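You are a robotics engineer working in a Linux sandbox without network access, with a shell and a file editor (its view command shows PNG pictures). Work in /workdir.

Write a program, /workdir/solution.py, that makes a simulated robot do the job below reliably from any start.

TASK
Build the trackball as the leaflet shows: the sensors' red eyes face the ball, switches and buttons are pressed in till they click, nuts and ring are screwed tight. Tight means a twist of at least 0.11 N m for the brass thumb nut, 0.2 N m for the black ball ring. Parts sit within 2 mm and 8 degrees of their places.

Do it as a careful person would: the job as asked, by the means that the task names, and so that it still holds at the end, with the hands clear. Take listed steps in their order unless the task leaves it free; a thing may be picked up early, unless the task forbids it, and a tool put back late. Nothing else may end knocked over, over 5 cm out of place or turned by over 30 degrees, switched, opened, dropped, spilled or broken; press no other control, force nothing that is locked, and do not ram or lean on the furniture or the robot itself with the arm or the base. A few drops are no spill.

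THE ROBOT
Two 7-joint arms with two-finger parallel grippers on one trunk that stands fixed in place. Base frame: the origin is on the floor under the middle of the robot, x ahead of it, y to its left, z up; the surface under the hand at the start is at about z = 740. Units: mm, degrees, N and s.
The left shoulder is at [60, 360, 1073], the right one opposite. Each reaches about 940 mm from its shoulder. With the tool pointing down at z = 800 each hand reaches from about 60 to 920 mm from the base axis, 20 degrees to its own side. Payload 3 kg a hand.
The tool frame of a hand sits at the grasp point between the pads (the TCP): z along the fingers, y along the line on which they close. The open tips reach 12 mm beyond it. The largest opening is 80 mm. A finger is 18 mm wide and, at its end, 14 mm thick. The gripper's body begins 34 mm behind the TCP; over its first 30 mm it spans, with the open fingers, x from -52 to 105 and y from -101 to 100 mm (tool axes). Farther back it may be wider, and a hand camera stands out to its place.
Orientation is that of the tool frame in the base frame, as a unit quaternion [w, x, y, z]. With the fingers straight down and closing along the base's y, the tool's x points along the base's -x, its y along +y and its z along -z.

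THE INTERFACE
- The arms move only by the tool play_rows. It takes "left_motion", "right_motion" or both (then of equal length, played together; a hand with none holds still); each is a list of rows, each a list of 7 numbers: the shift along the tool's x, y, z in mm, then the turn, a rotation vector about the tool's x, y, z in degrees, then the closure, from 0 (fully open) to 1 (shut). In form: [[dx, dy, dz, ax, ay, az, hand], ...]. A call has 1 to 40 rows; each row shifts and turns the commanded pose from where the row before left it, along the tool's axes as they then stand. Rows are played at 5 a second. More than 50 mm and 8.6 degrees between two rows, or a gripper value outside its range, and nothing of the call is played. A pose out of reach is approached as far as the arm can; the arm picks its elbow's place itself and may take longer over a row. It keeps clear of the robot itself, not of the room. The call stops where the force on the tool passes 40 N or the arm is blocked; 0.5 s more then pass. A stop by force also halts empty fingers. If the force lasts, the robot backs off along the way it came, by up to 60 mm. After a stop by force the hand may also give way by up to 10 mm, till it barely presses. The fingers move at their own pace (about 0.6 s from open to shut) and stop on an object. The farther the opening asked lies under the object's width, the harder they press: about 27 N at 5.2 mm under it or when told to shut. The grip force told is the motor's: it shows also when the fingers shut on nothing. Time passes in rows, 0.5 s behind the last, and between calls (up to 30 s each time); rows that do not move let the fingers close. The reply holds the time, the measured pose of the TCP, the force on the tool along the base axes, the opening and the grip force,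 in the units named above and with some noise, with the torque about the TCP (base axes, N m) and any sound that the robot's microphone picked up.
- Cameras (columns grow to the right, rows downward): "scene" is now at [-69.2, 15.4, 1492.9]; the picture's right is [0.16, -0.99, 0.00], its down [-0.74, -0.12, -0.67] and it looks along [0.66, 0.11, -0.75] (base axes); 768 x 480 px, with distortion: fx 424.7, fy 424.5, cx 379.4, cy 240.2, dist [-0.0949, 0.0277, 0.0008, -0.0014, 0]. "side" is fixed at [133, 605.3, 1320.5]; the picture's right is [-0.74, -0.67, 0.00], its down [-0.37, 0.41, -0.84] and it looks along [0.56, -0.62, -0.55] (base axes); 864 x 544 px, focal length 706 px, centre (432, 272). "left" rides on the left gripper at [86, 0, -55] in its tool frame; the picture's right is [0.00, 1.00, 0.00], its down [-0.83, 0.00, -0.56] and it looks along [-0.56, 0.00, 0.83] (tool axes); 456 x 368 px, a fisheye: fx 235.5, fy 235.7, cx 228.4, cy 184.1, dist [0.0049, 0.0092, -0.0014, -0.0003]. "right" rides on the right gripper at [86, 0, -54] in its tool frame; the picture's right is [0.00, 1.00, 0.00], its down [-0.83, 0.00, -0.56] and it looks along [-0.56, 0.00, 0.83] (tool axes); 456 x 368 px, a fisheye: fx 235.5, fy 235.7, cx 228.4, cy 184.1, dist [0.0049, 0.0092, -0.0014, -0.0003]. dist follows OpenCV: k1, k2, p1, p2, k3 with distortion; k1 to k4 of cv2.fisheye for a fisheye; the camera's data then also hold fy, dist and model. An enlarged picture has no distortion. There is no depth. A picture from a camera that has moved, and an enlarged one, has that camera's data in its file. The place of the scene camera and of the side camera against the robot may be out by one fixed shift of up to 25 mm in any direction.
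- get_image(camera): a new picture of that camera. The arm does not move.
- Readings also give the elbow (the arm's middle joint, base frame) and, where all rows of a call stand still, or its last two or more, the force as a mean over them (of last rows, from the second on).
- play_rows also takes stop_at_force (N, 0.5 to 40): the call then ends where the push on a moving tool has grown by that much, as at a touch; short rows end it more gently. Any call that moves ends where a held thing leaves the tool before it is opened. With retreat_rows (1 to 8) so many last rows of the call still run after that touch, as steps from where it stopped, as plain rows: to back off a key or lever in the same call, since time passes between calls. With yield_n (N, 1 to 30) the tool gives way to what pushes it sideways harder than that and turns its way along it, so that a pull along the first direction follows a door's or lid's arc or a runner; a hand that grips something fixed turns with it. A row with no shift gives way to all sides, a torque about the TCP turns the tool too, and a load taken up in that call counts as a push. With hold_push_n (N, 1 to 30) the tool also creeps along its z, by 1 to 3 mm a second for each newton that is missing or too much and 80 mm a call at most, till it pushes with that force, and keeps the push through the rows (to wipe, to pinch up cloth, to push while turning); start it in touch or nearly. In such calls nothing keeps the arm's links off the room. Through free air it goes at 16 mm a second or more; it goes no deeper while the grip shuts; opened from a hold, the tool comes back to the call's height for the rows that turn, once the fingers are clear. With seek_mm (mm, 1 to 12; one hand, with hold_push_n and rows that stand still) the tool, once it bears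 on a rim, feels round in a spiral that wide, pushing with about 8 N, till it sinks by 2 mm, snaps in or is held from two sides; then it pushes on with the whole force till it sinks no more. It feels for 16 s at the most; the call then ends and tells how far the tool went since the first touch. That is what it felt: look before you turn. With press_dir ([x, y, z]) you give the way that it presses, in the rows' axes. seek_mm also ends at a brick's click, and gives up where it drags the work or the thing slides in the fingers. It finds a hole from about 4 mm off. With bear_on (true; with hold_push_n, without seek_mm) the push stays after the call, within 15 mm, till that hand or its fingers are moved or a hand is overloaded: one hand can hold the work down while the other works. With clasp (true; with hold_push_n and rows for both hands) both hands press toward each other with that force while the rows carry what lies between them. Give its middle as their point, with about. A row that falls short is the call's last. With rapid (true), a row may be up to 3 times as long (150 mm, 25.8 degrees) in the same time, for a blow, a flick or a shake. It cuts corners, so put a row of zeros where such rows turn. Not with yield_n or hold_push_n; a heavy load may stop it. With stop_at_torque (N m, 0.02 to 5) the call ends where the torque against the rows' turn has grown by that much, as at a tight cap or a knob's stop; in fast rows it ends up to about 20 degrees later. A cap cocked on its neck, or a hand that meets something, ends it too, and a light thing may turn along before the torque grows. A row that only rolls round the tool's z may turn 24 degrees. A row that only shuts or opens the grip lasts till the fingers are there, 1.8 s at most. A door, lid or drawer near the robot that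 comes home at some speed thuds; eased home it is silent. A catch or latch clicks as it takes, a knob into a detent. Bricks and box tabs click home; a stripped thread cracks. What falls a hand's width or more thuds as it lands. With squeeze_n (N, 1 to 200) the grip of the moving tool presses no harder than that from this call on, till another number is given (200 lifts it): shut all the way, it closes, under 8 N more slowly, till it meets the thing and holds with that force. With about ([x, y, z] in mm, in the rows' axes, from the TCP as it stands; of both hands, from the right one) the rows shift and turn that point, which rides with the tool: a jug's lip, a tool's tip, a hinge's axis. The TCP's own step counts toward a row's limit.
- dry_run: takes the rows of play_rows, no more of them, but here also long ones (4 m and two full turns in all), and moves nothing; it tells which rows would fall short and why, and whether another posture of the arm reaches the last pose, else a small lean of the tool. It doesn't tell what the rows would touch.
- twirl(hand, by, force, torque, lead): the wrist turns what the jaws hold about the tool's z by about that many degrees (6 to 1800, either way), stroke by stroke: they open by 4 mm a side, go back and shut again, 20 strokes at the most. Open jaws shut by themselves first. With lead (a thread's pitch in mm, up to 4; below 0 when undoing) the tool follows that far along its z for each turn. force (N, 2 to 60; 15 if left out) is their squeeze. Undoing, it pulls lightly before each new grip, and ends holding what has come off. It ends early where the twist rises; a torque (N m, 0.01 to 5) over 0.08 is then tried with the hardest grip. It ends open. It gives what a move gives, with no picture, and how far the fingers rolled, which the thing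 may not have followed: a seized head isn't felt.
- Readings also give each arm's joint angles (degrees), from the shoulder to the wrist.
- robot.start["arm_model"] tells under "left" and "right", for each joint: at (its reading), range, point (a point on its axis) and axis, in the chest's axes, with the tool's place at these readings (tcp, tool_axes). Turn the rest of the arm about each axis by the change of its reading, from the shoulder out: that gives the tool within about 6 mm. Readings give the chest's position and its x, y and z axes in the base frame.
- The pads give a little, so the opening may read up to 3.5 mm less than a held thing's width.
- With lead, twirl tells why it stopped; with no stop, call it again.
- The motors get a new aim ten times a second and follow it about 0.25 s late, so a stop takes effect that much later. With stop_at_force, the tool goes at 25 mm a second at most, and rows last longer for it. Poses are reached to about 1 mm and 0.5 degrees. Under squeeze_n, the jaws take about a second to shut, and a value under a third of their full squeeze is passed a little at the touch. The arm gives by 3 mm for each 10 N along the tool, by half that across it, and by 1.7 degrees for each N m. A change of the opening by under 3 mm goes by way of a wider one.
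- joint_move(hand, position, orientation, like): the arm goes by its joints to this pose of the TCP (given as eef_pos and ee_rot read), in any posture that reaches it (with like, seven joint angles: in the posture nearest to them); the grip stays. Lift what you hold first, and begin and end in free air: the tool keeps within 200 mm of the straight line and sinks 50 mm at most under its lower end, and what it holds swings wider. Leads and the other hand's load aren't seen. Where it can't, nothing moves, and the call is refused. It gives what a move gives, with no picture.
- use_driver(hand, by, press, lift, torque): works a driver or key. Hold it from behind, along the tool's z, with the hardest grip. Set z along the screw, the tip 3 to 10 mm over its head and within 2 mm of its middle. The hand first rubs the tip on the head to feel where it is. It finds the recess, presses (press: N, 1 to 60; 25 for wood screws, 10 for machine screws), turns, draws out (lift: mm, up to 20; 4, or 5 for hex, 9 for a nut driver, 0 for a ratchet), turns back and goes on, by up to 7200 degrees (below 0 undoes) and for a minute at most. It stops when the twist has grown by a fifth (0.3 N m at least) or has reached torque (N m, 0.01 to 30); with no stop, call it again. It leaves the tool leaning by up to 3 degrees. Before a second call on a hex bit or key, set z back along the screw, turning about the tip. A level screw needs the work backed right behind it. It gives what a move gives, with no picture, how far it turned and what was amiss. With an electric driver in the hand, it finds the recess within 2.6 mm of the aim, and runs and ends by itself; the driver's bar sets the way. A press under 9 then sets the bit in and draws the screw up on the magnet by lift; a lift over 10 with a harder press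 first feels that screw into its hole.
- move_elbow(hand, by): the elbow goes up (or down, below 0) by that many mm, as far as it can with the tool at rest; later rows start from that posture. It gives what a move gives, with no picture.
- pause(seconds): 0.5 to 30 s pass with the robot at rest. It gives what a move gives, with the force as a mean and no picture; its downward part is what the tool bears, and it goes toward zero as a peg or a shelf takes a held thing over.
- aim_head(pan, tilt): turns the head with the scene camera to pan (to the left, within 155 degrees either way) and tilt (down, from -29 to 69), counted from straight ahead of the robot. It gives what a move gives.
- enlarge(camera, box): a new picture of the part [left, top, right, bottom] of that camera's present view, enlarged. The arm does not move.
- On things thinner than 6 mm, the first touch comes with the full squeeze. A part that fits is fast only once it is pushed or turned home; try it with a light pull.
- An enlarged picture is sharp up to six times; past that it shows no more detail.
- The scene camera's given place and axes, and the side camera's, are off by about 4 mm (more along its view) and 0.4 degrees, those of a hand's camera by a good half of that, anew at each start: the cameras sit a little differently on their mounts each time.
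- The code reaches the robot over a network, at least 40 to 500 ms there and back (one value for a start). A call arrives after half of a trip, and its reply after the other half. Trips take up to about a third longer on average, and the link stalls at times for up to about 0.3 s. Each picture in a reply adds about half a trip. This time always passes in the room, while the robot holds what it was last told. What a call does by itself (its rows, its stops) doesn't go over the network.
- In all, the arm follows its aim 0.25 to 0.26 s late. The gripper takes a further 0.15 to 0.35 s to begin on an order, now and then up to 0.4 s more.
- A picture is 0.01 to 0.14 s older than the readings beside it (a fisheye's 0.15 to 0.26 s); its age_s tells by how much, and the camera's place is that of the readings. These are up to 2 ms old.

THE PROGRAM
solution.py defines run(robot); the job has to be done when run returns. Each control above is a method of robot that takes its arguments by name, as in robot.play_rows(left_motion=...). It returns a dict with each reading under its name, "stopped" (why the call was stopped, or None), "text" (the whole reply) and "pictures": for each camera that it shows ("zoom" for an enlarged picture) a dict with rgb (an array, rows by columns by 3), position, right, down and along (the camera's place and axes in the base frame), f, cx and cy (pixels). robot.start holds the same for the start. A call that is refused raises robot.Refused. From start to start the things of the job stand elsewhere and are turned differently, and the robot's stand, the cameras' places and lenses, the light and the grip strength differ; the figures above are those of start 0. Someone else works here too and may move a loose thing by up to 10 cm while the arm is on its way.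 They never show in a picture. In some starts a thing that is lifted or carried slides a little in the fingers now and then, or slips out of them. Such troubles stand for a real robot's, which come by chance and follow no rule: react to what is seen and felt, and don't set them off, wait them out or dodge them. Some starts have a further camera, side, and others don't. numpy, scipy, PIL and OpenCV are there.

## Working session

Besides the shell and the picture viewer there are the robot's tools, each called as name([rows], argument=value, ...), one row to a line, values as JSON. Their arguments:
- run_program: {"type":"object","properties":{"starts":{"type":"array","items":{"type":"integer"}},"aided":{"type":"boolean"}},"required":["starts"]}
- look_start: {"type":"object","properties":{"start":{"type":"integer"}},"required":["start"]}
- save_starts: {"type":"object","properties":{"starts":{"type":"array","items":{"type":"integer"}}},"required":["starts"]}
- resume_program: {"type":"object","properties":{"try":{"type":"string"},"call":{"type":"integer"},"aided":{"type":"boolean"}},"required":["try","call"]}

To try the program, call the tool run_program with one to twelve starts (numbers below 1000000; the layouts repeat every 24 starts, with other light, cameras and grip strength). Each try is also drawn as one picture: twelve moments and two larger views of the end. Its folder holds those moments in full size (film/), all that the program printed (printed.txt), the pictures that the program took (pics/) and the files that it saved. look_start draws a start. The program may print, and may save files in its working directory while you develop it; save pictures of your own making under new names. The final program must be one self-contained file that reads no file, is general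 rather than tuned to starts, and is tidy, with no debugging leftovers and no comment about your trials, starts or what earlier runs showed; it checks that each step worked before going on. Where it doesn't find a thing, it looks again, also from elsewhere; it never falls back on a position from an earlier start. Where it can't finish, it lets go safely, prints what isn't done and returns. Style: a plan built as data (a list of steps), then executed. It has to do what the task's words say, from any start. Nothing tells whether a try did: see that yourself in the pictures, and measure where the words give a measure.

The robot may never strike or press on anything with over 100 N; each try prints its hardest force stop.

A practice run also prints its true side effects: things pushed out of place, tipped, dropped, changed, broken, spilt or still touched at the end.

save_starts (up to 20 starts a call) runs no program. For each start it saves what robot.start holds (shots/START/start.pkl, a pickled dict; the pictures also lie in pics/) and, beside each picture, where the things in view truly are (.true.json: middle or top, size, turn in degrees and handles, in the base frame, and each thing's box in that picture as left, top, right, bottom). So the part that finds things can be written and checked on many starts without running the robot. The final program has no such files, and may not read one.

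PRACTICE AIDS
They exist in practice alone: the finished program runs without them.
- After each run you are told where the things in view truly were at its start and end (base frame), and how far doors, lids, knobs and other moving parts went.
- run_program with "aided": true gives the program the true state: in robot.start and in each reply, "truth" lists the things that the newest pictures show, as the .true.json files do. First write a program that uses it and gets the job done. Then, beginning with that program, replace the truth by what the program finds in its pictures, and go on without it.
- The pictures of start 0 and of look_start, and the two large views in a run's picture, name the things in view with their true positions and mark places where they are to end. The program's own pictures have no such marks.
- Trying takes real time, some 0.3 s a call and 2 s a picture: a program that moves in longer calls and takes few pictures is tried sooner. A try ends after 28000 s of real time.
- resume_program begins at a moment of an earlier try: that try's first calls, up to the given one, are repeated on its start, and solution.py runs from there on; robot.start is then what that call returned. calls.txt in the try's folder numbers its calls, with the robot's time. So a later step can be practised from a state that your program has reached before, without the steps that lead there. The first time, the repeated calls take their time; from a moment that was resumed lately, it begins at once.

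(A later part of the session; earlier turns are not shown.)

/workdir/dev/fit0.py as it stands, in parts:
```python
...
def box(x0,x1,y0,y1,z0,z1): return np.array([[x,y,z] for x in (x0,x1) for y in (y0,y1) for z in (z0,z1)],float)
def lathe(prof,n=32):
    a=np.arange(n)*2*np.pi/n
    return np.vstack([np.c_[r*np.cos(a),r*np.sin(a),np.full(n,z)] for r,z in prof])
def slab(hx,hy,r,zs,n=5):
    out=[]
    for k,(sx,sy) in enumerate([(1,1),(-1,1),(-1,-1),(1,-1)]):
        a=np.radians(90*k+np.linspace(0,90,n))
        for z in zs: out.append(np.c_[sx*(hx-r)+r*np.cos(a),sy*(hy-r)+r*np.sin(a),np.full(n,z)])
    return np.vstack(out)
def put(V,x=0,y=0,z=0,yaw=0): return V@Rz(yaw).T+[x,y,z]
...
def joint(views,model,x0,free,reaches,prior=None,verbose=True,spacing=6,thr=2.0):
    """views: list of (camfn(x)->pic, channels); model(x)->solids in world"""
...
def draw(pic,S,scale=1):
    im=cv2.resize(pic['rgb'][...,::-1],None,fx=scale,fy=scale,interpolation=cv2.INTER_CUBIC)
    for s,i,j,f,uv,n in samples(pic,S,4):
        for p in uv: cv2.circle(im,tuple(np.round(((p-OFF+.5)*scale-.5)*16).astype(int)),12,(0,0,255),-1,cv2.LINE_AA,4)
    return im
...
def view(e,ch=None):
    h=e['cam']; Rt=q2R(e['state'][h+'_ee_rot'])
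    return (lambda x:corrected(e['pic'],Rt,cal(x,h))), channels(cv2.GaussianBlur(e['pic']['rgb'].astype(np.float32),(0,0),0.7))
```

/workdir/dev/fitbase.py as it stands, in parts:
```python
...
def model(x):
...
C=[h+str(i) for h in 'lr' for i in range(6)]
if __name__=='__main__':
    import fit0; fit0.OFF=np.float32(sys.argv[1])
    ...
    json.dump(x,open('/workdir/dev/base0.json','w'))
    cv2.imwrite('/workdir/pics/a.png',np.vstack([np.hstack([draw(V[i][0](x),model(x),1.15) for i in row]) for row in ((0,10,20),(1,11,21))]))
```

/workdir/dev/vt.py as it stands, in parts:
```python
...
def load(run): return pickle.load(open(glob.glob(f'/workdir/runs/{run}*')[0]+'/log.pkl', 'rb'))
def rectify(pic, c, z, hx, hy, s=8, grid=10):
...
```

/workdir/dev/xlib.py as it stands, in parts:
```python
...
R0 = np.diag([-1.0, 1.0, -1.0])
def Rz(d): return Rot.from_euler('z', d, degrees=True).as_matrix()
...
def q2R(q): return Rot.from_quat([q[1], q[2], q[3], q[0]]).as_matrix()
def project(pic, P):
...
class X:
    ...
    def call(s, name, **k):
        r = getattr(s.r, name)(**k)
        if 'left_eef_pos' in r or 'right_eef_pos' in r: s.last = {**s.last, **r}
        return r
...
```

```bash
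cd /workdir/dev; cat > an4.py <<'E'
import fit0
from fitbase import *
fit0.OFF=np.float32(0.5)
x=json.load(open('base0.json'))
for k in 'bx by br pcx pcy pcu sx sy sh su sv fu fx f0 f1 fh kr kx ky kh cu rr rx q0 q1 q2 rh rh2 p0 p1 pv pr ph tr th'.split(): x[k]/=1.007
x['Z']=759.5; json.dump(x,open('base1.json','w'))
L=load('006'); rec=pickle.load(open(glob.glob('../runs/006*')[0]+'/rec.pkl','rb'))
cmd=np.array([640,20,830.]); k=0
for tag,rows,p,R,q,t in rec:
    for w in rows: cmd=cmd+R0@np.array((list(w)+[0,0])[:3])
    s=''
    if k<len(L) and L[k]['state']['time']==t or (k<len(L) and L[k]['tag']==tag and abs(L[k]['state']['time']-t)<1):
        e=L[k]; k+=1
        y,r,o=joint([view(e)],model,x,['X','Y','A','Z'],[6,3,2],spacing=6,verbose=False)
        s=f"cam-tcp {e['pic']['position']-p} base {np.array([y[c] for c in 'XYZA'])}"
    print(f'{tag:6}',p-cmd,Rot.from_matrix(R@R0).as_rotvec(degrees=True),s)
E
python3 an4.py
```

```text
z      [-0.3 -0.1  0. ] [0. 0. 0.] cam-tcp [-85.5   0.   54.4] base [632.7   20.23 759.33  -0.09]
x+     [-0.05  0.    0.  ] [0. 0. 0.] cam-tcp [-85.5  -0.1  54.4] base [632.7   20.23 759.35  -0.08]
x+     [ 0.2 -0.1  0. ] [0. 0. 0.] cam-tcp [-85.6   0.   54.3] base [632.6   20.24 759.24  -0.08]
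x+     [0.45 0.   0.  ] [0. 0. 0.] cam-tcp [-85.6  -0.1  54.4] base [632.6   20.24 759.34  -0.08]
x+     [0.7 0.  0. ] [0. 0. 0.] cam-tcp [-85.6  -0.1  54.3] base [632.6   20.24 759.24  -0.08]
x+     [ 1.05 -0.1   1.1 ] [0. 0. 0.] cam-tcp [-85.6   0.3  54.2] base [632.65  20.51 759.15  -0.09]
x+     [ 1.2 -0.1  0.9] [0. 0. 0.] cam-tcp [-85.5   0.3  54.3] base [632.7   20.51 759.17  -0.08]
x+     [ 0.65 -0.1   1.2 ] [0. 0. 0.] cam-tcp [-85.4   0.4  54.1] base [632.8   20.74 759.2   -0.06]
x+     [1.1 0.2 0.9] [0. 0. 0.] cam-tcp [-85.6   0.1  54.4] base [632.55  20.44 759.44  -0.07]
x+     [1.35 0.2  0.9 ] [0. 0. 0.] cam-tcp [-85.6   0.1  54.4] base [632.55  20.44 759.43  -0.07]
x+     [0.5 0.1 1. ] [0. 0. 0.] cam-tcp [-85.3  -0.2  54. ] base [632.8   20.18 759.09  -0.1 ]
x+     [0.85 0.2  0.9 ] [0. 0. 0.] cam-tcp [-85.4  -0.2  54. ] base [632.74  20.24 759.06  -0.09]
x+     [1.1 0.2 0.9] [0. 0. 0.] cam-tcp [-85.3  -0.2  54.1] base [632.82  20.24 759.12  -0.07]
x-     [0.85 0.2  0.9 ] [0. 0. 0.] cam-tcp [-85.4  -0.2  54.1] base [632.73  20.25 759.14  -0.07]
x-     [0.6 0.2 0.9] [0. 0. 0.] cam-tcp [-85.4  -0.2  54.1] base [632.73  20.25 759.12  -0.07]
x-     [0.35 0.2  0.9 ] [0. 0. 0.] cam-tcp [-85.4  -0.2  54.1] base [632.72  20.25 759.13  -0.07]
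x-     [1.1 0.1 0.8] [0. 0. 0.] cam-tcp [-85.3   0.   54.2] base [632.77  20.18 759.14  -0.07]
x-     [0.85 0.1  0.8 ] [0. 0. 0.] cam-tcp [-85.4   0.   54.3] base [632.73  20.22 759.21  -0.06]
x-     [0.6 0.1 0.8] [0. 0. 0.] cam-tcp [-85.4   0.   54.3] base [632.74  20.22 759.24  -0.06]
x-     [0.35 0.1  0.8 ] [0. 0. 0.] cam-tcp [-85.4   0.   54.3] base [632.74  20.22 759.23  -0.06]
x-     [0.1 0.1 0.8] [0. 0. 0.] cam-tcp [-85.4   0.   54.3] base [632.72  20.21 759.23  -0.06]
x-     [-0.15  0.1   0.8 ] [0. 0. 0.] cam-tcp [-85.4   0.   54.3] base [632.73  20.21 759.25  -0.07]
x-     [0.7 0.3 0.9] [0. 0. 0.] cam-tcp [-85.4   0.1  54. ] base [632.75  20.26 759.12  -0.06]
x-     [0.35 0.2  1.  ] [0. 0. 0.] cam-tcp [-85.4   0.2  54. ] base [632.73  20.32 759.12  -0.05]
x-     [0.1 0.3 1. ] [0. 0. 0.] cam-tcp [-85.4   0.1  54. ] base [632.73  20.31 759.14  -0.06]
y+     [0.1  0.05 1.  ] [0. 0. 0.] cam-tcp [-85.4   0.   54. ] base [632.75  20.21 759.16  -0.06]
y+     [ 0.1 -0.2  1. ] [0. 0. 0.] cam-tcp [-85.4   0.1  54. ] base [632.75  20.32 759.15  -0.06]
y+     [ 0.1  -0.45  1.  ] [0. 0. 0.] cam-tcp [-85.4   0.   54. ] base [632.75  20.22 759.15  -0.06]
y+     [ 0.1 -0.7  1. ] [0. 0. 0.] cam-tcp [-85.4   0.1  54. ] base [632.74  20.31 759.15  -0.06]
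y+     [0.   0.25 0.8 ] [0. 0. 0.] cam-tcp [-85.3   0.2  54.4] base [632.91  20.51 759.36  -0.06]
y+     [ 0.  -0.1  0.8] [0. 0. 0.] cam-tcp [-85.3   0.3  54.3] base [632.86  20.6  759.25  -0.08]
y+     [ 0.   -0.35  0.8 ] [0. 0. 0.] cam-tcp [-85.3   0.3  54.4] base [632.86  20.61 759.33  -0.08]
y+     [ 0.  -0.6  0.8] [0. 0. 0.] cam-tcp [-85.3   0.3  54.3] base [632.86  20.61 759.25  -0.09]
y-     [ 0.   -0.35  0.8 ] [0. 0. 0.] cam-tcp [-85.3   0.3  54.4] base [632.86  20.6  759.35  -0.09]
y-     [ 0.  -0.1  0.8] [0. 0. 0.] cam-tcp [-85.3   0.3  54.3] base [632.87  20.61 759.24  -0.07]
y-     [0.   0.15 0.8 ] [0. 0. 0.] cam-tcp [-85.3   0.3  54.4] base [632.85  20.6  759.35  -0.09]
y-     [0.  0.4 0.8] [0. 0. 0.] cam-tcp [-85.3   0.3  54.4] base [632.87  20.61 759.34  -0.09]
y-     [ 0.1  -0.65  1.1 ] [0. 0. 0.] cam-tcp [-85.1   0.3  54.1] base [632.92  20.32 759.28  -0.11]
y-     [ 0.  -0.3  1. ] [0. 0. 0.] cam-tcp [-85.1   0.3  54.2] base [632.92  20.31 759.37  -0.08]
y-     [ 0.   -0.05  1.  ] [0. 0. 0.] cam-tcp [-85.1   0.3  54.2] base [632.92  20.31 759.39  -0.08]
y-     [ 0.1  0.3 -0.2] [0. 0. 0.] cam-tcp [-85.6   0.2  54.3] base [632.53  20.29 759.27  -0.08]
z+     [-0.1  0.4 -0.4] [0. 0. 0.] cam-tcp [-85.    0.1  54.4] base [632.94  20.27 759.25  -0.09]
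z+     [0.  0.4 0.8] [0. 0. 0.] cam-tcp [-85.1   0.   54.3] base [632.89  20.2  759.23  -0.07]
z+     [-0.2  0.4  0.8] [0. 0. 0.] cam-tcp [-85.1   0.   54.2] base [632.7   20.21 759.27  -0.08]
z+     [0.2 0.3 1. ] [0. 0. 0.] cam-tcp [-85.6   0.2  54.2] base [632.58  20.25 759.38  -0.07]
z+     [0.2 0.4 0.8] [0. 0. 0.] cam-tcp [-85.5   0.2  54.3] base [632.64  20.31 759.3   -0.08]
z+     [ 0.5 -0.3  0.6] [0. 0. 0.] cam-tcp [-85.5   0.7  54.4] base [632.68  20.68 759.38  -0.07]
z+     [ 0.4 -0.1  0.3] [0. 0. 0.] cam-tcp [-85.5   0.3  54.3] base [632.55  20.3  759.09  -0.11]
z+     [0.4 0.1 0.9] [0. 0. 0.] cam-tcp [-85.5  -0.1  54. ] base [632.56  20.12 759.37  -0.09]
z+     [0.4 0.  0.6] [0. 0. 0.] cam-tcp [-85.4   0.2  54.1] base [632.66  20.25 759.15  -0.08]
z+     [0.4 0.1 0.7] [0. 0. 0.] cam-tcp [-85.4   0.2  53.9] base [632.62  20.38 759.07  -0.11]
up     [0.3 0.3 0.2] [0. 0. 0.] cam-tcp [-85.4   0.1  54.6] base [632.74  20.24 759.59  -0.06]
up     [0.1 0.6 0.5] [0. 0. 0.] cam-tcp [-85.1  -0.1  54.6] base [633.02  20.19 759.56  -0.07]
down   [0.8 0.  1. ] [0. 0. 0.] cam-tcp [-85.7   0.3  54.3] base [632.59  20.28 759.39  -0.12]
up     [0.4 0.3 0.2] [0. 0. 0.] cam-tcp [-85.3   0.3  54.4] base [632.86  20.33 759.46  -0.07]
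down   [0.7 0.1 0.8] [0. 0. 0.] cam-tcp [-85.2   0.4  54.2] base [632.88  20.5  759.04  -0.07]
up     [0.5 0.3 1. ] [0. 0. 0.] cam-tcp [-85.2   0.1  54.4] base [632.83  20.2  759.41  -0.05]
down   [1.  0.2 0.9] [0. 0. 0.] cam-tcp [-85.6   0.2  54.1] base [632.48  20.53 759.1   -0.08]
up     [0.5 0.6 0.4] [0. 0. 0.] 
slow   [-0.1  0.4  1. ] [0. 0. 0.] cam-tcp [-85.2  -0.1  54.3] base [632.8   20.26 759.32  -0.07]
up     [ 0.2  0.5 -0.2] [0. 0. 0.] 
slow   [0.2 0.1 0.4] [0. 0. 0.] cam-tcp [-85.1   0.2  54.6] base [632.91  20.26 759.43  -0.08]
up     [0.2 0.4 0.3] [0. 0. 0.] 
slow   [0.  0.2 0.6] [0. 0. 0.] cam-tcp [-85.2   0.   54.2] base [632.82  20.25 759.31  -0.06]
up     [0.1 0.2 0.8] [0. 0. 0.] 
saf    [ 0.   0.2 -0.2] [0. 0. 0.] cam-tcp [-85.4   0.1  54.5] base [632.52  20.29 759.43  -0.09]
up     [0.3 0.3 0.3] [0. 0. 0.] 
saf    [0.4 0.  0.2] [0. 0. 0.] cam-tcp [-85.3   0.2  54.4] base [632.59  20.36 759.43  -0.08]
up     [0.3 0.3 0.1] [0. 0. 0.] 
saf    [0.5 0.1 0.2] [0. 0. 0.] cam-tcp [-85.7   0.2  54.3] base [632.54  20.4  759.35  -0.09]
up     [ 0.8 -0.1  0.5] [0. 0. 0.] 
yield  [ 1.1 -0.3  0.9] [0. 0. 0.] cam-tcp [-85.4   0.1  54.3] base [632.82  20.13 759.39  -0.09]
up     [ 0.5  0.1 -0.1] [0. 0. 0.] 
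yield  [ 0.6 -0.6  0.7] [0. 0. 0.] cam-tcp [-85.3  -0.1  54.3] base [632.75  20.08 759.36  -0.1 ]
up     [ 0.4 -0.5  0.3] [0. 0. 0.] 
yield  [ 0.8 -0.6  0.8] [0. 0. 0.] cam-tcp [-85.3   0.   54.2] base [632.78  20.2  759.3   -0.08]
```

```bash
cd /workdir/dev; python3 - <<'E'
s=open('an4.py').read()
s=s.replace('''s=f"cam-tcp {e['pic']['position']-p} base {np.array([y[c] for c in 'XYZA'])}"''','''tr=e['pic']['position']-np.array([y[c] for c in 'XYZ'])+[632.7,20.28,759.28]+[85.38,-0.12,-54.25]; s=f"true {tr-[640,20,830]} true-cmd {tr-cmd} read-true {p-tr}"''')
s=s.replace("p-cmd,Rot.from_matrix(R@R0).as_rotvec(degrees=True),s","cmd-[640,20,830],s")
open('an4b.py','w').write(s)
E
python3 an4b.py | grep true | cut -c1-120
```

```text
z      [0. 0. 0.] true [-0.42 -0.17  0.1 ] true-cmd [-0.42 -0.17  0.1 ] read-true [ 0.12  0.07 -0.1 ]
x+     [-0.25  0.    0.  ] true [-0.42 -0.17  0.08] true-cmd [-0.17 -0.17  0.08] read-true [ 0.12  0.17 -0.08]
x+     [-0.5  0.   0. ] true [-0.42 -0.18  0.09] true-cmd [ 0.08 -0.18  0.09] read-true [ 0.12  0.08 -0.09]
x+     [-0.75  0.    0.  ] true [-0.42 -0.18  0.09] true-cmd [ 0.33 -0.18  0.09] read-true [ 0.12  0.18 -0.09]
x+     [-1.  0.  0.] true [-0.42 -0.18  0.09] true-cmd [ 0.58 -0.18  0.09] read-true [ 0.12  0.18 -0.09]
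x+     [-1.25  0.    0.  ] true [-0.37 -0.15  1.18] true-cmd [ 0.88 -0.15  1.18] read-true [ 0.17  0.05 -0.08]
x+     [-1.5  0.   0. ] true [-0.42 -0.15  1.06] true-cmd [ 1.08 -0.15  1.06] read-true [ 0.12  0.05 -0.16]
x+     [-1.75  0.    0.  ] true [-1.22 -0.28  1.13] true-cmd [ 0.53 -0.28  1.13] read-true [0.12 0.18 0.07]
x+     [-2.  0.  0.] true [-0.97  0.02  0.89] true-cmd [1.03 0.02 0.89] read-true [0.07 0.18 0.01]
x+     [-2.25  0.    0.  ] true [-0.97  0.02  0.9 ] true-cmd [1.28 0.02 0.9 ] read-true [ 0.07  0.18 -0.  ]
x+     [-2.5  0.   0. ] true [-2.02 -0.12  0.94] true-cmd [ 0.48 -0.12  0.94] read-true [0.02 0.22 0.06]
x+     [-2.75  0.    0.  ] true [-1.96 -0.08  0.87] true-cmd [ 0.79 -0.08  0.87] read-true [0.06 0.28 0.03]
x+     [-3.  0.  0.] true [-1.94 -0.08  0.91] true-cmd [ 1.06 -0.08  0.91] read-true [ 0.04  0.28 -0.01]
x-     [-2.75  0.    0.  ] true [-1.95 -0.09  0.89] true-cmd [ 0.8  -0.09  0.89] read-true [0.05 0.29 0.01]
x-     [-2.5  0.   0. ] true [-1.95 -0.09  0.91] true-cmd [ 0.55 -0.09  0.91] read-true [ 0.05  0.29 -0.01]
x-     [-2.25  0.    0.  ] true [-1.94 -0.09  0.9 ] true-cmd [ 0.31 -0.09  0.9 ] read-true [ 0.04  0.29 -0.  ]
x-     [-2.  0.  0.] true [-0.89  0.08  0.89] true-cmd [1.11 0.08 0.89] read-true [-0.01  0.02 -0.09]
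x-     [-1.75  0.    0.  ] true [-0.95  0.04  0.92] true-cmd [0.8  0.04 0.92] read-true [ 0.05  0.06 -0.12]
x-     [-1.5  0.   0. ] true [-0.96  0.04  0.89] true-cmd [0.54 0.04 0.89] read-true [ 0.06  0.06 -0.09]
x-     [-1.25  0.    0.  ] true [-0.96  0.04  0.9 ] true-cmd [0.29 0.04 0.9 ] read-true [ 0.06  0.06 -0.1 ]
x-     [-1.  0.  0.] true [-0.94  0.05  0.9 ] true-cmd [0.06 0.05 0.9 ] read-true [ 0.04  0.05 -0.1 ]
x-     [-0.75  0.    0.  ] true [-0.95  0.05  0.88] true-cmd [-0.2   0.05  0.88] read-true [ 0.05  0.05 -0.08]
x-     [-0.5  0.   0. ] true [0.13 0.3  0.81] true-cmd [0.63 0.3  0.81] read-true [0.07 0.   0.09]
x-     [-0.25  0.    0.  ] true [0.05 0.24 0.91] true-cmd [0.3  0.24 0.91] read-true [ 0.05 -0.04  0.09]
x-     [0. 0. 0.] true [0.05 0.25 0.89] true-cmd [0.05 0.25 0.89] read-true [0.05 0.05 0.11]
y+     [0.   0.25 0.  ] true [0.03 0.25 0.87] true-cmd [ 0.03 -0.    0.87] read-true [0.07 0.05 0.13]
y+     [0.  0.5 0. ] true [0.03 0.24 0.88] true-cmd [ 0.03 -0.26  0.88] read-true [0.07 0.06 0.12]
y+     [0.   0.75 0.  ] true [0.03 0.24 0.88] true-cmd [ 0.03 -0.51  0.88] read-true [0.07 0.06 0.12]
y+     [0. 1. 0.] true [0.04 0.25 0.88] true-cmd [ 0.04 -0.75  0.88] read-true [0.06 0.05 0.12]
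y+     [0.   1.25 0.  ] true [-0.13  1.35  0.87] true-cmd [-0.13  0.1   0.87] read-true [ 0.13  0.15 -0.07]
y+     [0.  1.5 0. ] true [-0.08  1.26  0.88] true-cmd [-0.08 -0.24  0.88] read-true [ 0.08  0.14 -0.08]
y+     [0.   1.75 0.  ] true [-0.08  1.25  0.9 ] true-cmd [-0.08 -0.5   0.9 ] read-true [ 0.08  0.15 -0.1 ]
y+     [0. 2. 0.] true [-0.08  1.25  0.88] true-cmd [-0.08 -0.75  0.88] read-true [ 0.08  0.15 -0.08]
y-     [0.   1.75 0.  ] true [-0.08  1.26  0.88] true-cmd [-0.08 -0.49  0.88] read-true [ 0.08  0.14 -0.08]
y-     [0.  1.5 0. ] true [-0.09  1.25  0.89] true-cmd [-0.09 -0.25  0.89] read-true [ 0.09  0.15 -0.09]
y-     [0.   1.25 0.  ] true [-0.07  1.26  0.88] true-cmd [-0.07  0.01  0.88] read-true [ 0.07  0.14 -0.08]
y-     [0. 1. 0.] true [-0.09  1.25  0.89] true-cmd [-0.09  0.25  0.89] read-true [ 0.09  0.15 -0.09]
y-     [0.   0.75 0.  ] true [0.16 0.24 0.95] true-cmd [ 0.16 -0.51  0.95] read-true [-0.06 -0.14  0.15]
y-     [0.  0.5 0. ] true [0.06 0.35 0.86] true-cmd [ 0.06 -0.15  0.86] read-true [-0.06 -0.15  0.14]
y-     [0.   0.25 0.  ] true [0.06 0.35 0.84] true-cmd [0.06 0.1  0.84] read-true [-0.06 -0.15  0.16]
y-     [0. 0. 0.] true [ 0.05  0.37 -0.14] true-cmd [ 0.05  0.37 -0.14] read-true [ 0.05 -0.07 -0.06]
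z+     [ 0.  0. -1.] true [ 0.04  0.39 -1.22] true-cmd [ 0.04  0.39 -0.22] read-true [-0.14  0.01 -0.18]
z+     [ 0.  0. -2.] true [ 0.09  0.36 -1.1 ] true-cmd [0.09 0.36 0.9 ] read-true [-0.09  0.04 -0.1 ]
z+     [ 0.  0. -3.] true [ 0.08  0.35 -2.24] true-cmd [0.08 0.35 0.76] read-true [-0.28  0.05  0.04]
z+     [ 0.  0. -4.] true [ 0.1   0.41 -3.15] true-cmd [0.1  0.41 0.85] read-true [ 0.1  -0.11  0.15]
z+     [ 0.  0. -5.] true [ 0.14  0.45 -4.17] true-cmd [0.14 0.45 0.83] read-true [ 0.06 -0.05 -0.03]
z+     [ 0.  0. -6.] true [ 0.4  -0.12 -5.35] true-cmd [ 0.4  -0.12  0.65] read-true [ 0.1  -0.18 -0.05]
z+     [ 0.  0. -7.] true [ 0.43  0.06 -6.46] true-cmd [0.43 0.06 0.54] read-true [-0.03 -0.16 -0.24]
z+     [ 0.  0. -8.] true [ 0.42  0.04 -7.44] true-cmd [0.42 0.04 0.56] read-true [-0.02  0.06  0.34]
z+     [ 0.  0. -9.] true [ 0.42  0.11 -8.42] true-cmd [0.42 0.11 0.58] read-true [-0.02 -0.11  0.02]
z+     [  0.   0. -10.] true [ 0.46  0.08 -9.44] true-cmd [0.46 0.08 0.56] read-true [-0.06  0.02  0.14]
up     [0. 0. 0.] true [0.24 0.32 0.24] true-cmd [0.24 0.32 0.24] read-true [ 0.06 -0.02 -0.04]
up     [ 0.  0. 10.] true [ 0.06  0.47 10.57] true-cmd [0.06 0.47 0.57] read-true [ 0.04  0.13 -0.07]
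down   [0. 0. 0.] true [0.59 0.18 0.94] true-cmd [0.59 0.18 0.94] read-true [ 0.21 -0.18  0.06]
up     [ 0.  0. 10.] true [ 0.32  0.43 10.17] true-cmd [0.32 0.43 0.17] read-true [ 0.08 -0.13  0.03]
down   [0. 0. 0.] true [0.7  0.16 0.99] true-cmd [0.7  0.16 0.99] read-true [ 0.   -0.06 -0.19]
up     [ 0.  0. 10.] true [ 0.55  0.36 11.02] true-cmd [0.55 0.36 1.02] read-true [-0.05 -0.06 -0.02]
down   [0. 0. 0.] true [1.   0.03 0.93] true-cmd [1.   0.03 0.93] read-true [-0.    0.17 -0.03]
slow   [0. 0. 0.] true [-0.02  0.2   1.01] true-cmd [-0.02  0.2   1.01] read-true [-0.08  0.2  -0.01]
slow   [0. 0. 0.] true [0.27 0.2  0.6 ] true-cmd [0.27 0.2  0.6 ] read-true [-0.07 -0.1  -0.2 ]
slow   [0. 0. 0.] true [0.06 0.11 0.52] true-cmd [0.06 0.11 0.52] read-true [-0.06  0.09  0.08]
saf    [0. 0. 0.] true [ 0.16  0.17 -0.1 ] true-cmd [ 0.16  0.17 -0.1 ] read-true [-0.16  0.03 -0.1 ]
saf    [0. 0. 0.] true [0.59 0.   0.2 ] true-cmd [0.59 0.   0.2 ] read-true [-0.19 -0.   -0.  ]
saf    [0. 0. 0.] true [0.34 0.06 0.18] true-cmd [0.34 0.06 0.18] read-true [0.16 0.04 0.02]
yield  [0. 0. 0.] true [ 0.96 -0.17  0.84] true-cmd [ 0.96 -0.17  0.84] read-true [ 0.14 -0.13  0.06]
yield  [0. 0. 0.] true [ 0.63 -0.62  0.67] true-cmd [ 0.63 -0.62  0.67] read-true [-0.03  0.02  0.03]
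yield  [0. 0. 0.] true [ 0.8  -0.64  0.73] true-cmd [ 0.8  -0.64  0.73] read-true [-0.    0.04  0.07]
```

```bash
cd /workdir/dev
cat > fitparts.py <<'E'
import fit0, json
from fit0 import *
fit0.OFF=np.float32(0.5)
B=json.load(open('base1.json')); C={k:B[k] for k in B if k[0] in 'lr' and k[1:].isdigit()}
C.update(l0=-0.3,l1=1.8,l2=1.8,l3=0,l4=0.03,l5=0.14,r0=0.45,r1=0.67,r2=-3.4,r3=-0.26,r4=0.06,r5=-0.04)
L=load('004'); ims=[]
def go(name,sel,model,x,free,reaches=(14,10,6,4,3,2),thr=1.0):
    E=[e for e in L if sel(e['tag'],e) and 'model' not in e['pic']]; V=[view(e) for e in E]; x={**C,**x}
    M=lambda x:[(put(v,x['X'],x['Y'],x['Z'],x['A']),c,l) for v,c,l in model(x)]
    x,r,o=joint(V,M,x,[k for k in 'XYZA' if k in free],reaches[:2],verbose=False,thr=thr)
    x,r,o=joint(V,M,x,free,reaches[2:],verbose=False,thr=thr)
    print(name,{k:round(float(x[k]),2) for k in free},[round(float(np.median(abs(q))),2) for q in r])
    ims.extend(draw(v[0](x),M(x),0.85) for v in V[:2]); return x
ax=lambda V:V[:,[2,0,1]]
if __name__=='__main__':
  go('roller',lambda t,e:t=='rollerz',lambda x:[(ax(lathe([(x['a'],-x['c']),(x['a'],x['c'])])),'grey',0)]+[(ax(lathe([(x['b']-.6,s*x['c']),(x['b'],s*(x['c']+.6)),(x['b'],s*(x['d']-.6)),(x['b']-.6,s*x['d'])])),'grey',0) for s in (1,-1)],dict(X=664,Y=138,Z=759,A=90,a=5,b=7,c=11,d=16),list('XYZAabcd'))
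  go('wheel',lambda t,e:t[:5]=='wheel',lambda x:[(ax(lathe([(x['a']-1,-x['c']),(x['a'],1-x['c']),(x['a'],x['c']-1),(x['a']-1,x['c'])])),'grey',0),(ax(lathe([(x['b'],-x['d']),(x['b'],x['d'])])),'white',0)],dict(X=732,Y=138,Z=763,A=90,a=14,b=2.2,c=4,d=11),list('XYZAabcd'))
  go('switch',lambda t,e:t=='switchz',lambda x:[(slab(x['a'],x['b'],1,[0,x['c']]),'teal',0),(box(-x['d'],x['d'],-x['e'],x['e'],x['c'],x['f']),'white',1)],dict(X=495,Y=189,Z=740,A=11,a=10,b=5,c=15.5,d=2.5,e=1.7,f=17),list('XYZAabcdef'))
  go('sensor',lambda t,e:t=='sensorz',lambda x:[(slab(x['a'],x['b'],1,[0,x['c']]),'blue',0),(np.array([[-x['d'],x['e'],x['c']+.1],[x['d'],x['e'],x['c']+.1],[0,-x['f'],x['c']+.1]]),'white',1)],dict(X=644,Y=-209,Z=747,A=175,a=9,b=4,c=21,d=4,e=2.7,f=3),list('XYZAabcdef'))
  go('button',lambda t,e:t=='buttonz',lambda x:[(lathe([(x['a'],0),(x['a'],x['b'])]),'red',0),(lathe([(x['c'],x['b']),(x['c'],x['d']-2),(x['c']-2,x['d'])]),'red',0)],dict(X=397,Y=170,Z=740,A=0,a=12,b=7,c=14,d=18),list('XYabcd'))
  go('nut',lambda t,e:t=='nutz',lambda x:[(lathe([(x['a'],0),(x['a'],x['b'])]),'brass',0),(lathe([(x['c'],x['b']),(x['c'],17),(x['c']-1,18)]),'brass',0)],dict(X=566,Y=180,Z=747,A=0,a=5.5,b=7,c=9),list('XYabc'))
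  while len(ims)%4: ims.append(ims[0]*0)
  cv2.imwrite('/workdir/pics/a.png',np.vstack([np.hstack(ims[i:i+4]) for i in range(0,len(ims),4)]))
  x=go('cover',lambda t,e:t=='coverz',lambda x:[(slab(x['a'],x['b'],x['r'],[0,x['c']]),'white',0)],dict(X=603,Y=-110,Z=747,A=179,a=79,b=51,c=25,r=9),list('XYAabcr'))
  Es=[e for e in L if e['tag']=='coverz']; out=[]
  for e in Es[1:2]:
    pic=view(e)[0](x)
    for z in (x['Z']+x['c'],): 
        q=dict(pic); T=Rz(x['A']); q['position']=T.T@(pic['position']-[x['X'],x['Y'],0])
        for k in ('right','down','along'): q[k]=T.T@pic[k]
        q['cx']-=.5;q['cy']-=.5
        out.append(np.rot90(rectify(q,(0,0),z,84,56,9),-1))
  cv2.imwrite('/workdir/pics/b.png',np.vstack(out))
E
python3 fitparts.py
```

```text
roller {'X': 663.64, 'Y': 138.34, 'Z': 758.61, 'A': 89.93, 'a': 5.18, 'b': 7.08, 'c': 10.97, 'd': 15.54} [0.55, 0.91, 0.28]
wheel {'X': 732.52, 'Y': 138.37, 'Z': 762.7, 'A': 90.11, 'a': 13.95, 'b': 2.49, 'c': 4.5, 'd': 10.8} [0.55, 0.19, 0.32, 1.22]
switch {'X': 495.62, 'Y': 189.05, 'Z': 741.58, 'A': 10.5, 'a': 9.94, 'b': 4.95, 'c': 12.99, 'd': 2.3, 'e': 1.54, 'f': 14.94} [0.17, 0.26, 0.91, 0.76]
sensor {'X': 644.48, 'Y': -209.12, 'Z': 748.2, 'A': 175.24, 'a': 8.96, 'b': 3.92, 'c': 19.3, 'd': 4.16, 'e': 2.65, 'f': 3.17} [0.44, 0.26, 0.38, 1.23]
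button {'X': 397.06, 'Y': 170.03, 'a': 11.14, 'b': 7.44, 'c': 14.01, 'd': 17.33} [0.31, 0.44, 0.6]
nut {'X': 565.45, 'Y': 180.13, 'a': 5.58, 'b': 7.38, 'c': 8.91} [0.43]
cover {'X': 603.69, 'Y': -109.93, 'A': 178.93, 'a': 78.55, 'b': 50.64, 'c': 25.93, 'r': 8.37} [0.16, 0.25, 0.54, 0.31]
```

View /workdir/pics/a.png

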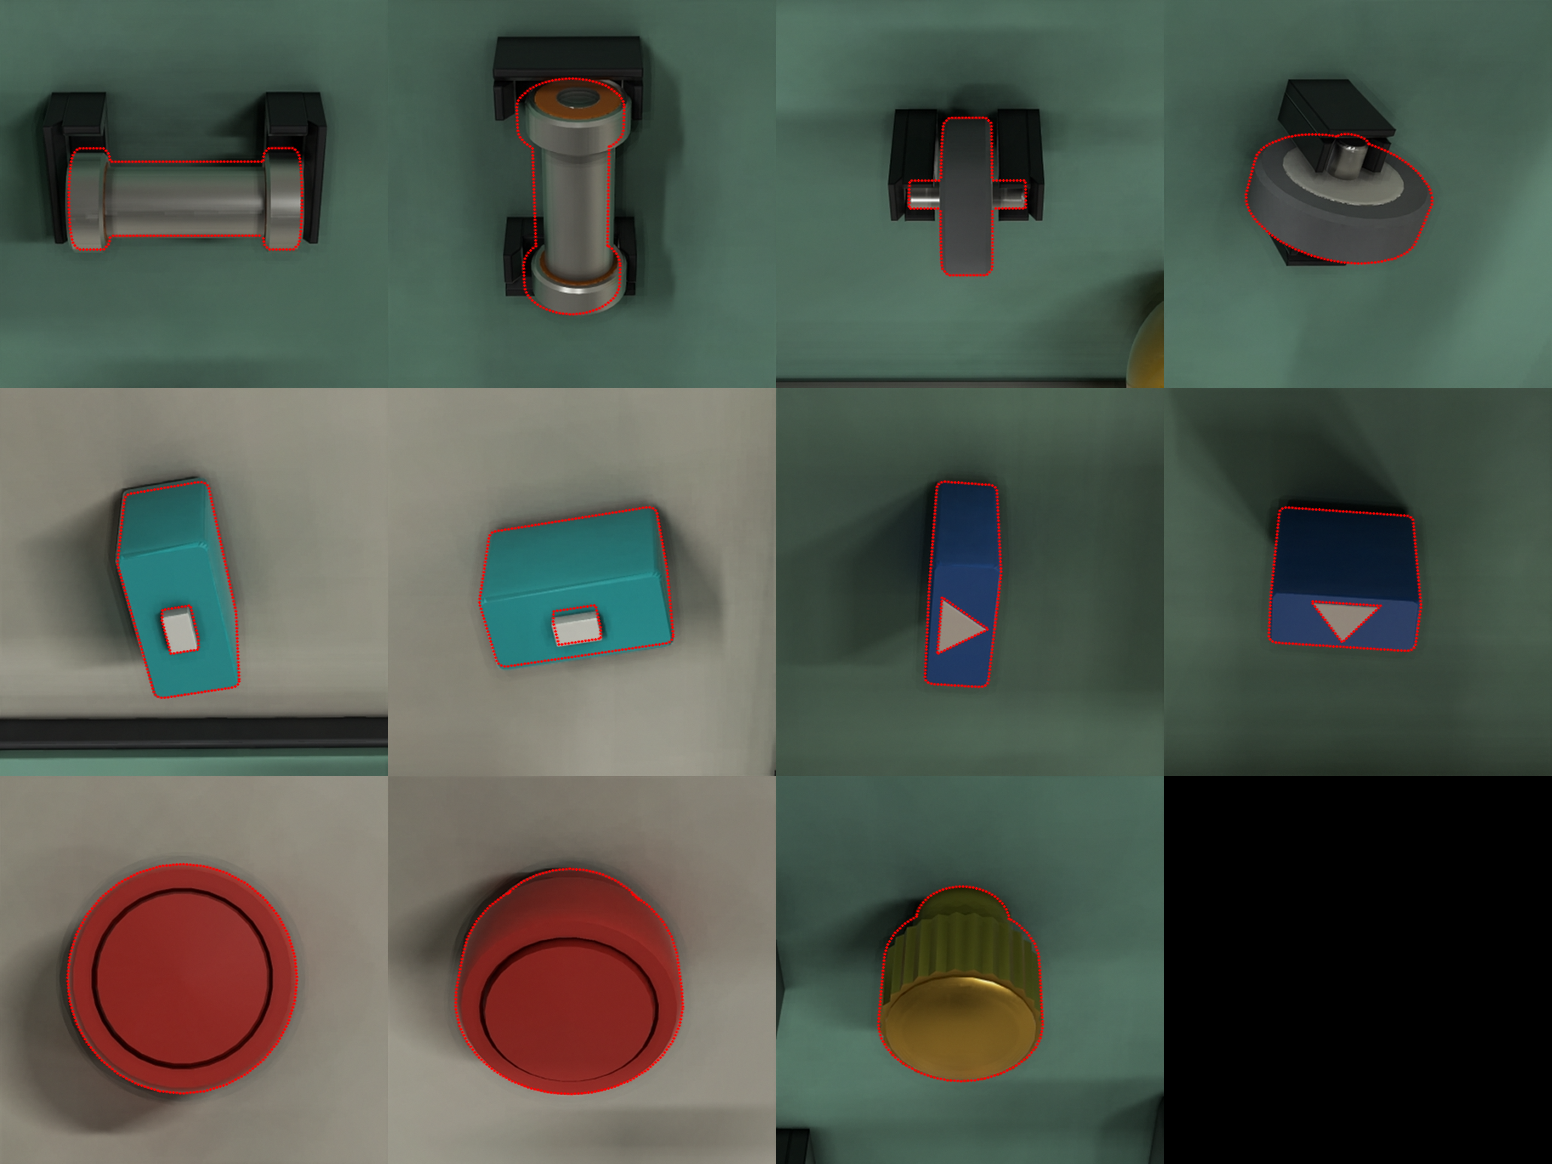

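View /workdir/pics/b.png

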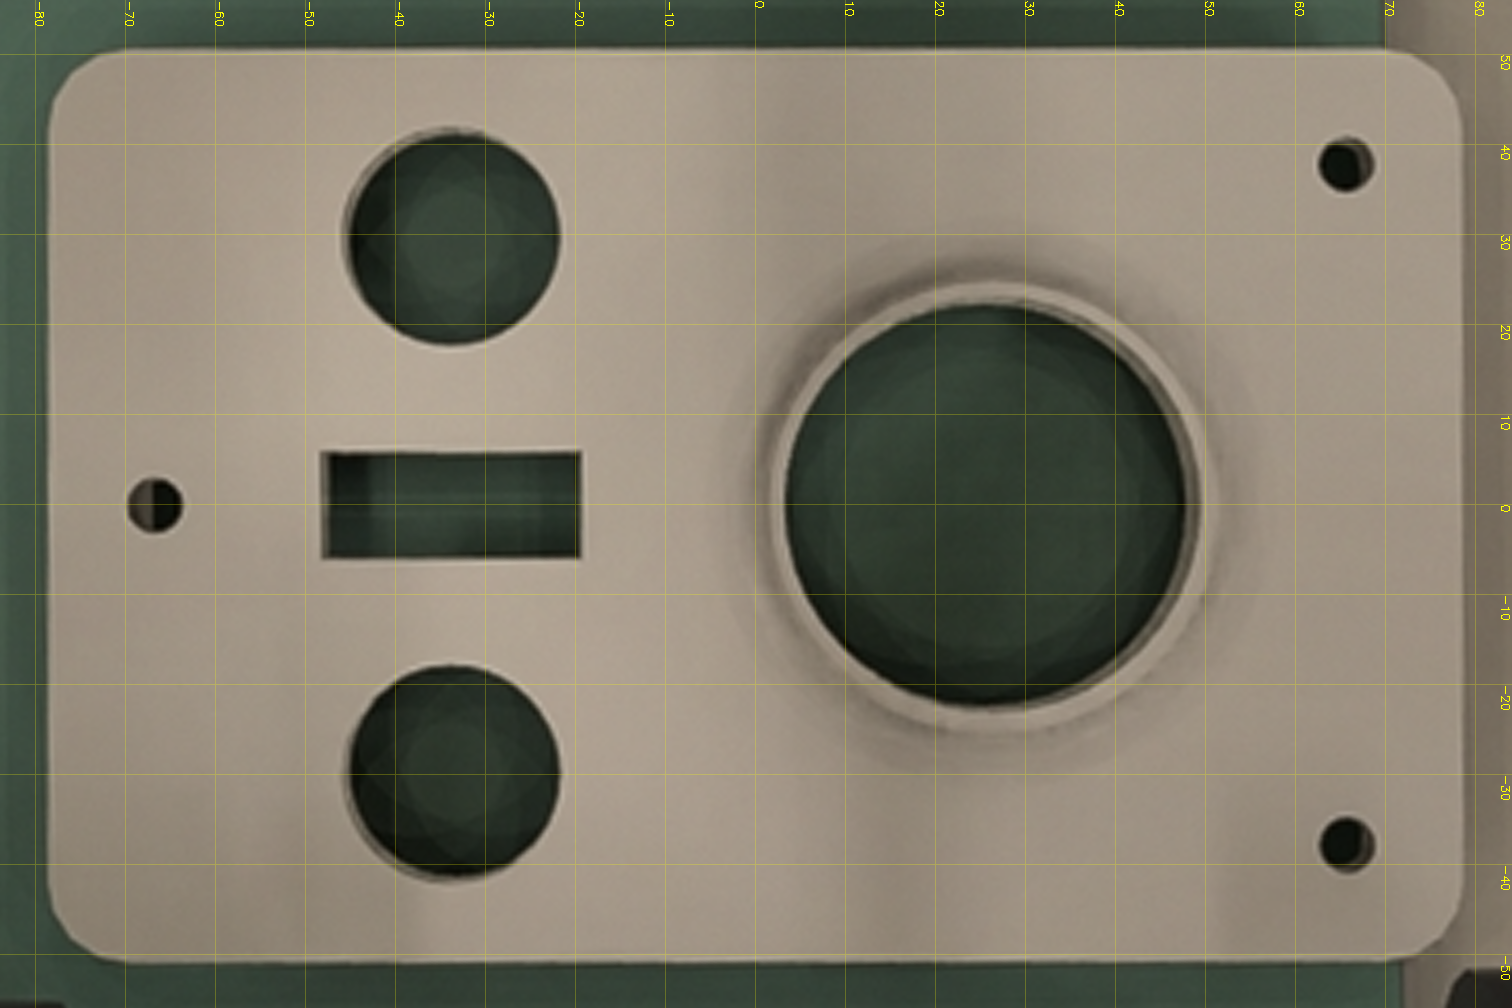

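```bash
cd /workdir/dev
cat > grip.py <<'E'
from fit0 import *
L=load('005'); C=dict(l0=-0.3,l1=1.8,l2=1.8,l3=0,l4=0.03,l5=0.14,r0=0.45,r1=0.67,r2=-3.4,r3=-0.26,r4=0.06,r5=-0.04)
P={e['tag']:e for e in L}
def rect(tag,fn,ar,br,s,grid):
    e=P[tag]; pic=view(e)[0](C); p=np.array(e['state']['left_eef_pos']); R=q2R(e['state']['left_ee_rot'])
    a=np.arange(ar[0],ar[1],1/s); b=np.arange(br[0],br[1],1/s); A,Bm=np.meshgrid(a,b)
    uv=(project(pic,fn(A.ravel(),Bm.ravel())@R.T+p)-.5).reshape(*A.shape,2).astype(np.float32)
    im=cv2.remap(pic['rgb'],uv[...,0],uv[...,1],cv2.INTER_CUBIC)[...,::-1]; im=(255*(im/255.)**.7).astype(np.uint8).copy(); o=im.copy()
    for g in range(-200,201,grid):
        k=int((g-ar[0])*s); r=int((g-br[0])*s)
        cv2.line(o,(0,r),(2000,r),(255,0,0)); cv2.line(o,(k,0),(k,2000),(255,0,0)); cv2.putText(im,str(g),(0,r),0,.4,(0,0,255)); cv2.putText(im,str(g),(k,10),0,.4,(0,0,255))
    print(tag,R.T@(pic['position']-p),e['state']['left_width'])
    return cv2.addWeighted(im,.8,o,.2,0)
a=rect('handzz-90',lambda a,b:np.c_[0*a+9,a,b],(-45,45),(-48,16),8,5)
b=rect('handzz0',lambda a,b:np.c_[a,0*a-24,b],(-45,45),(-48,16),8,5)
c=rect('handz0',lambda a,b:np.c_[a,0*a,b],(-70,110),(-110,18),4,10)
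d=rect('handz-90',lambda a,b:np.c_[0*a+20,a,b],(-120,120),(-150,20.7),3,10)[:512]
cv2.imwrite('../pics/a.png',np.vstack([np.hstack([a,b]),np.hstack([c,d])]))
E
python3 grip.py
```

```text
handzz-90 [-332.3   -19.24   39.42] 20.1
handzz0 [  17.24 -333.81   39.66] 20.1
handz0 [  17.24 -333.81   39.66] 20.1
handz-90 [-332.3   -19.24   39.42] 20.1
```

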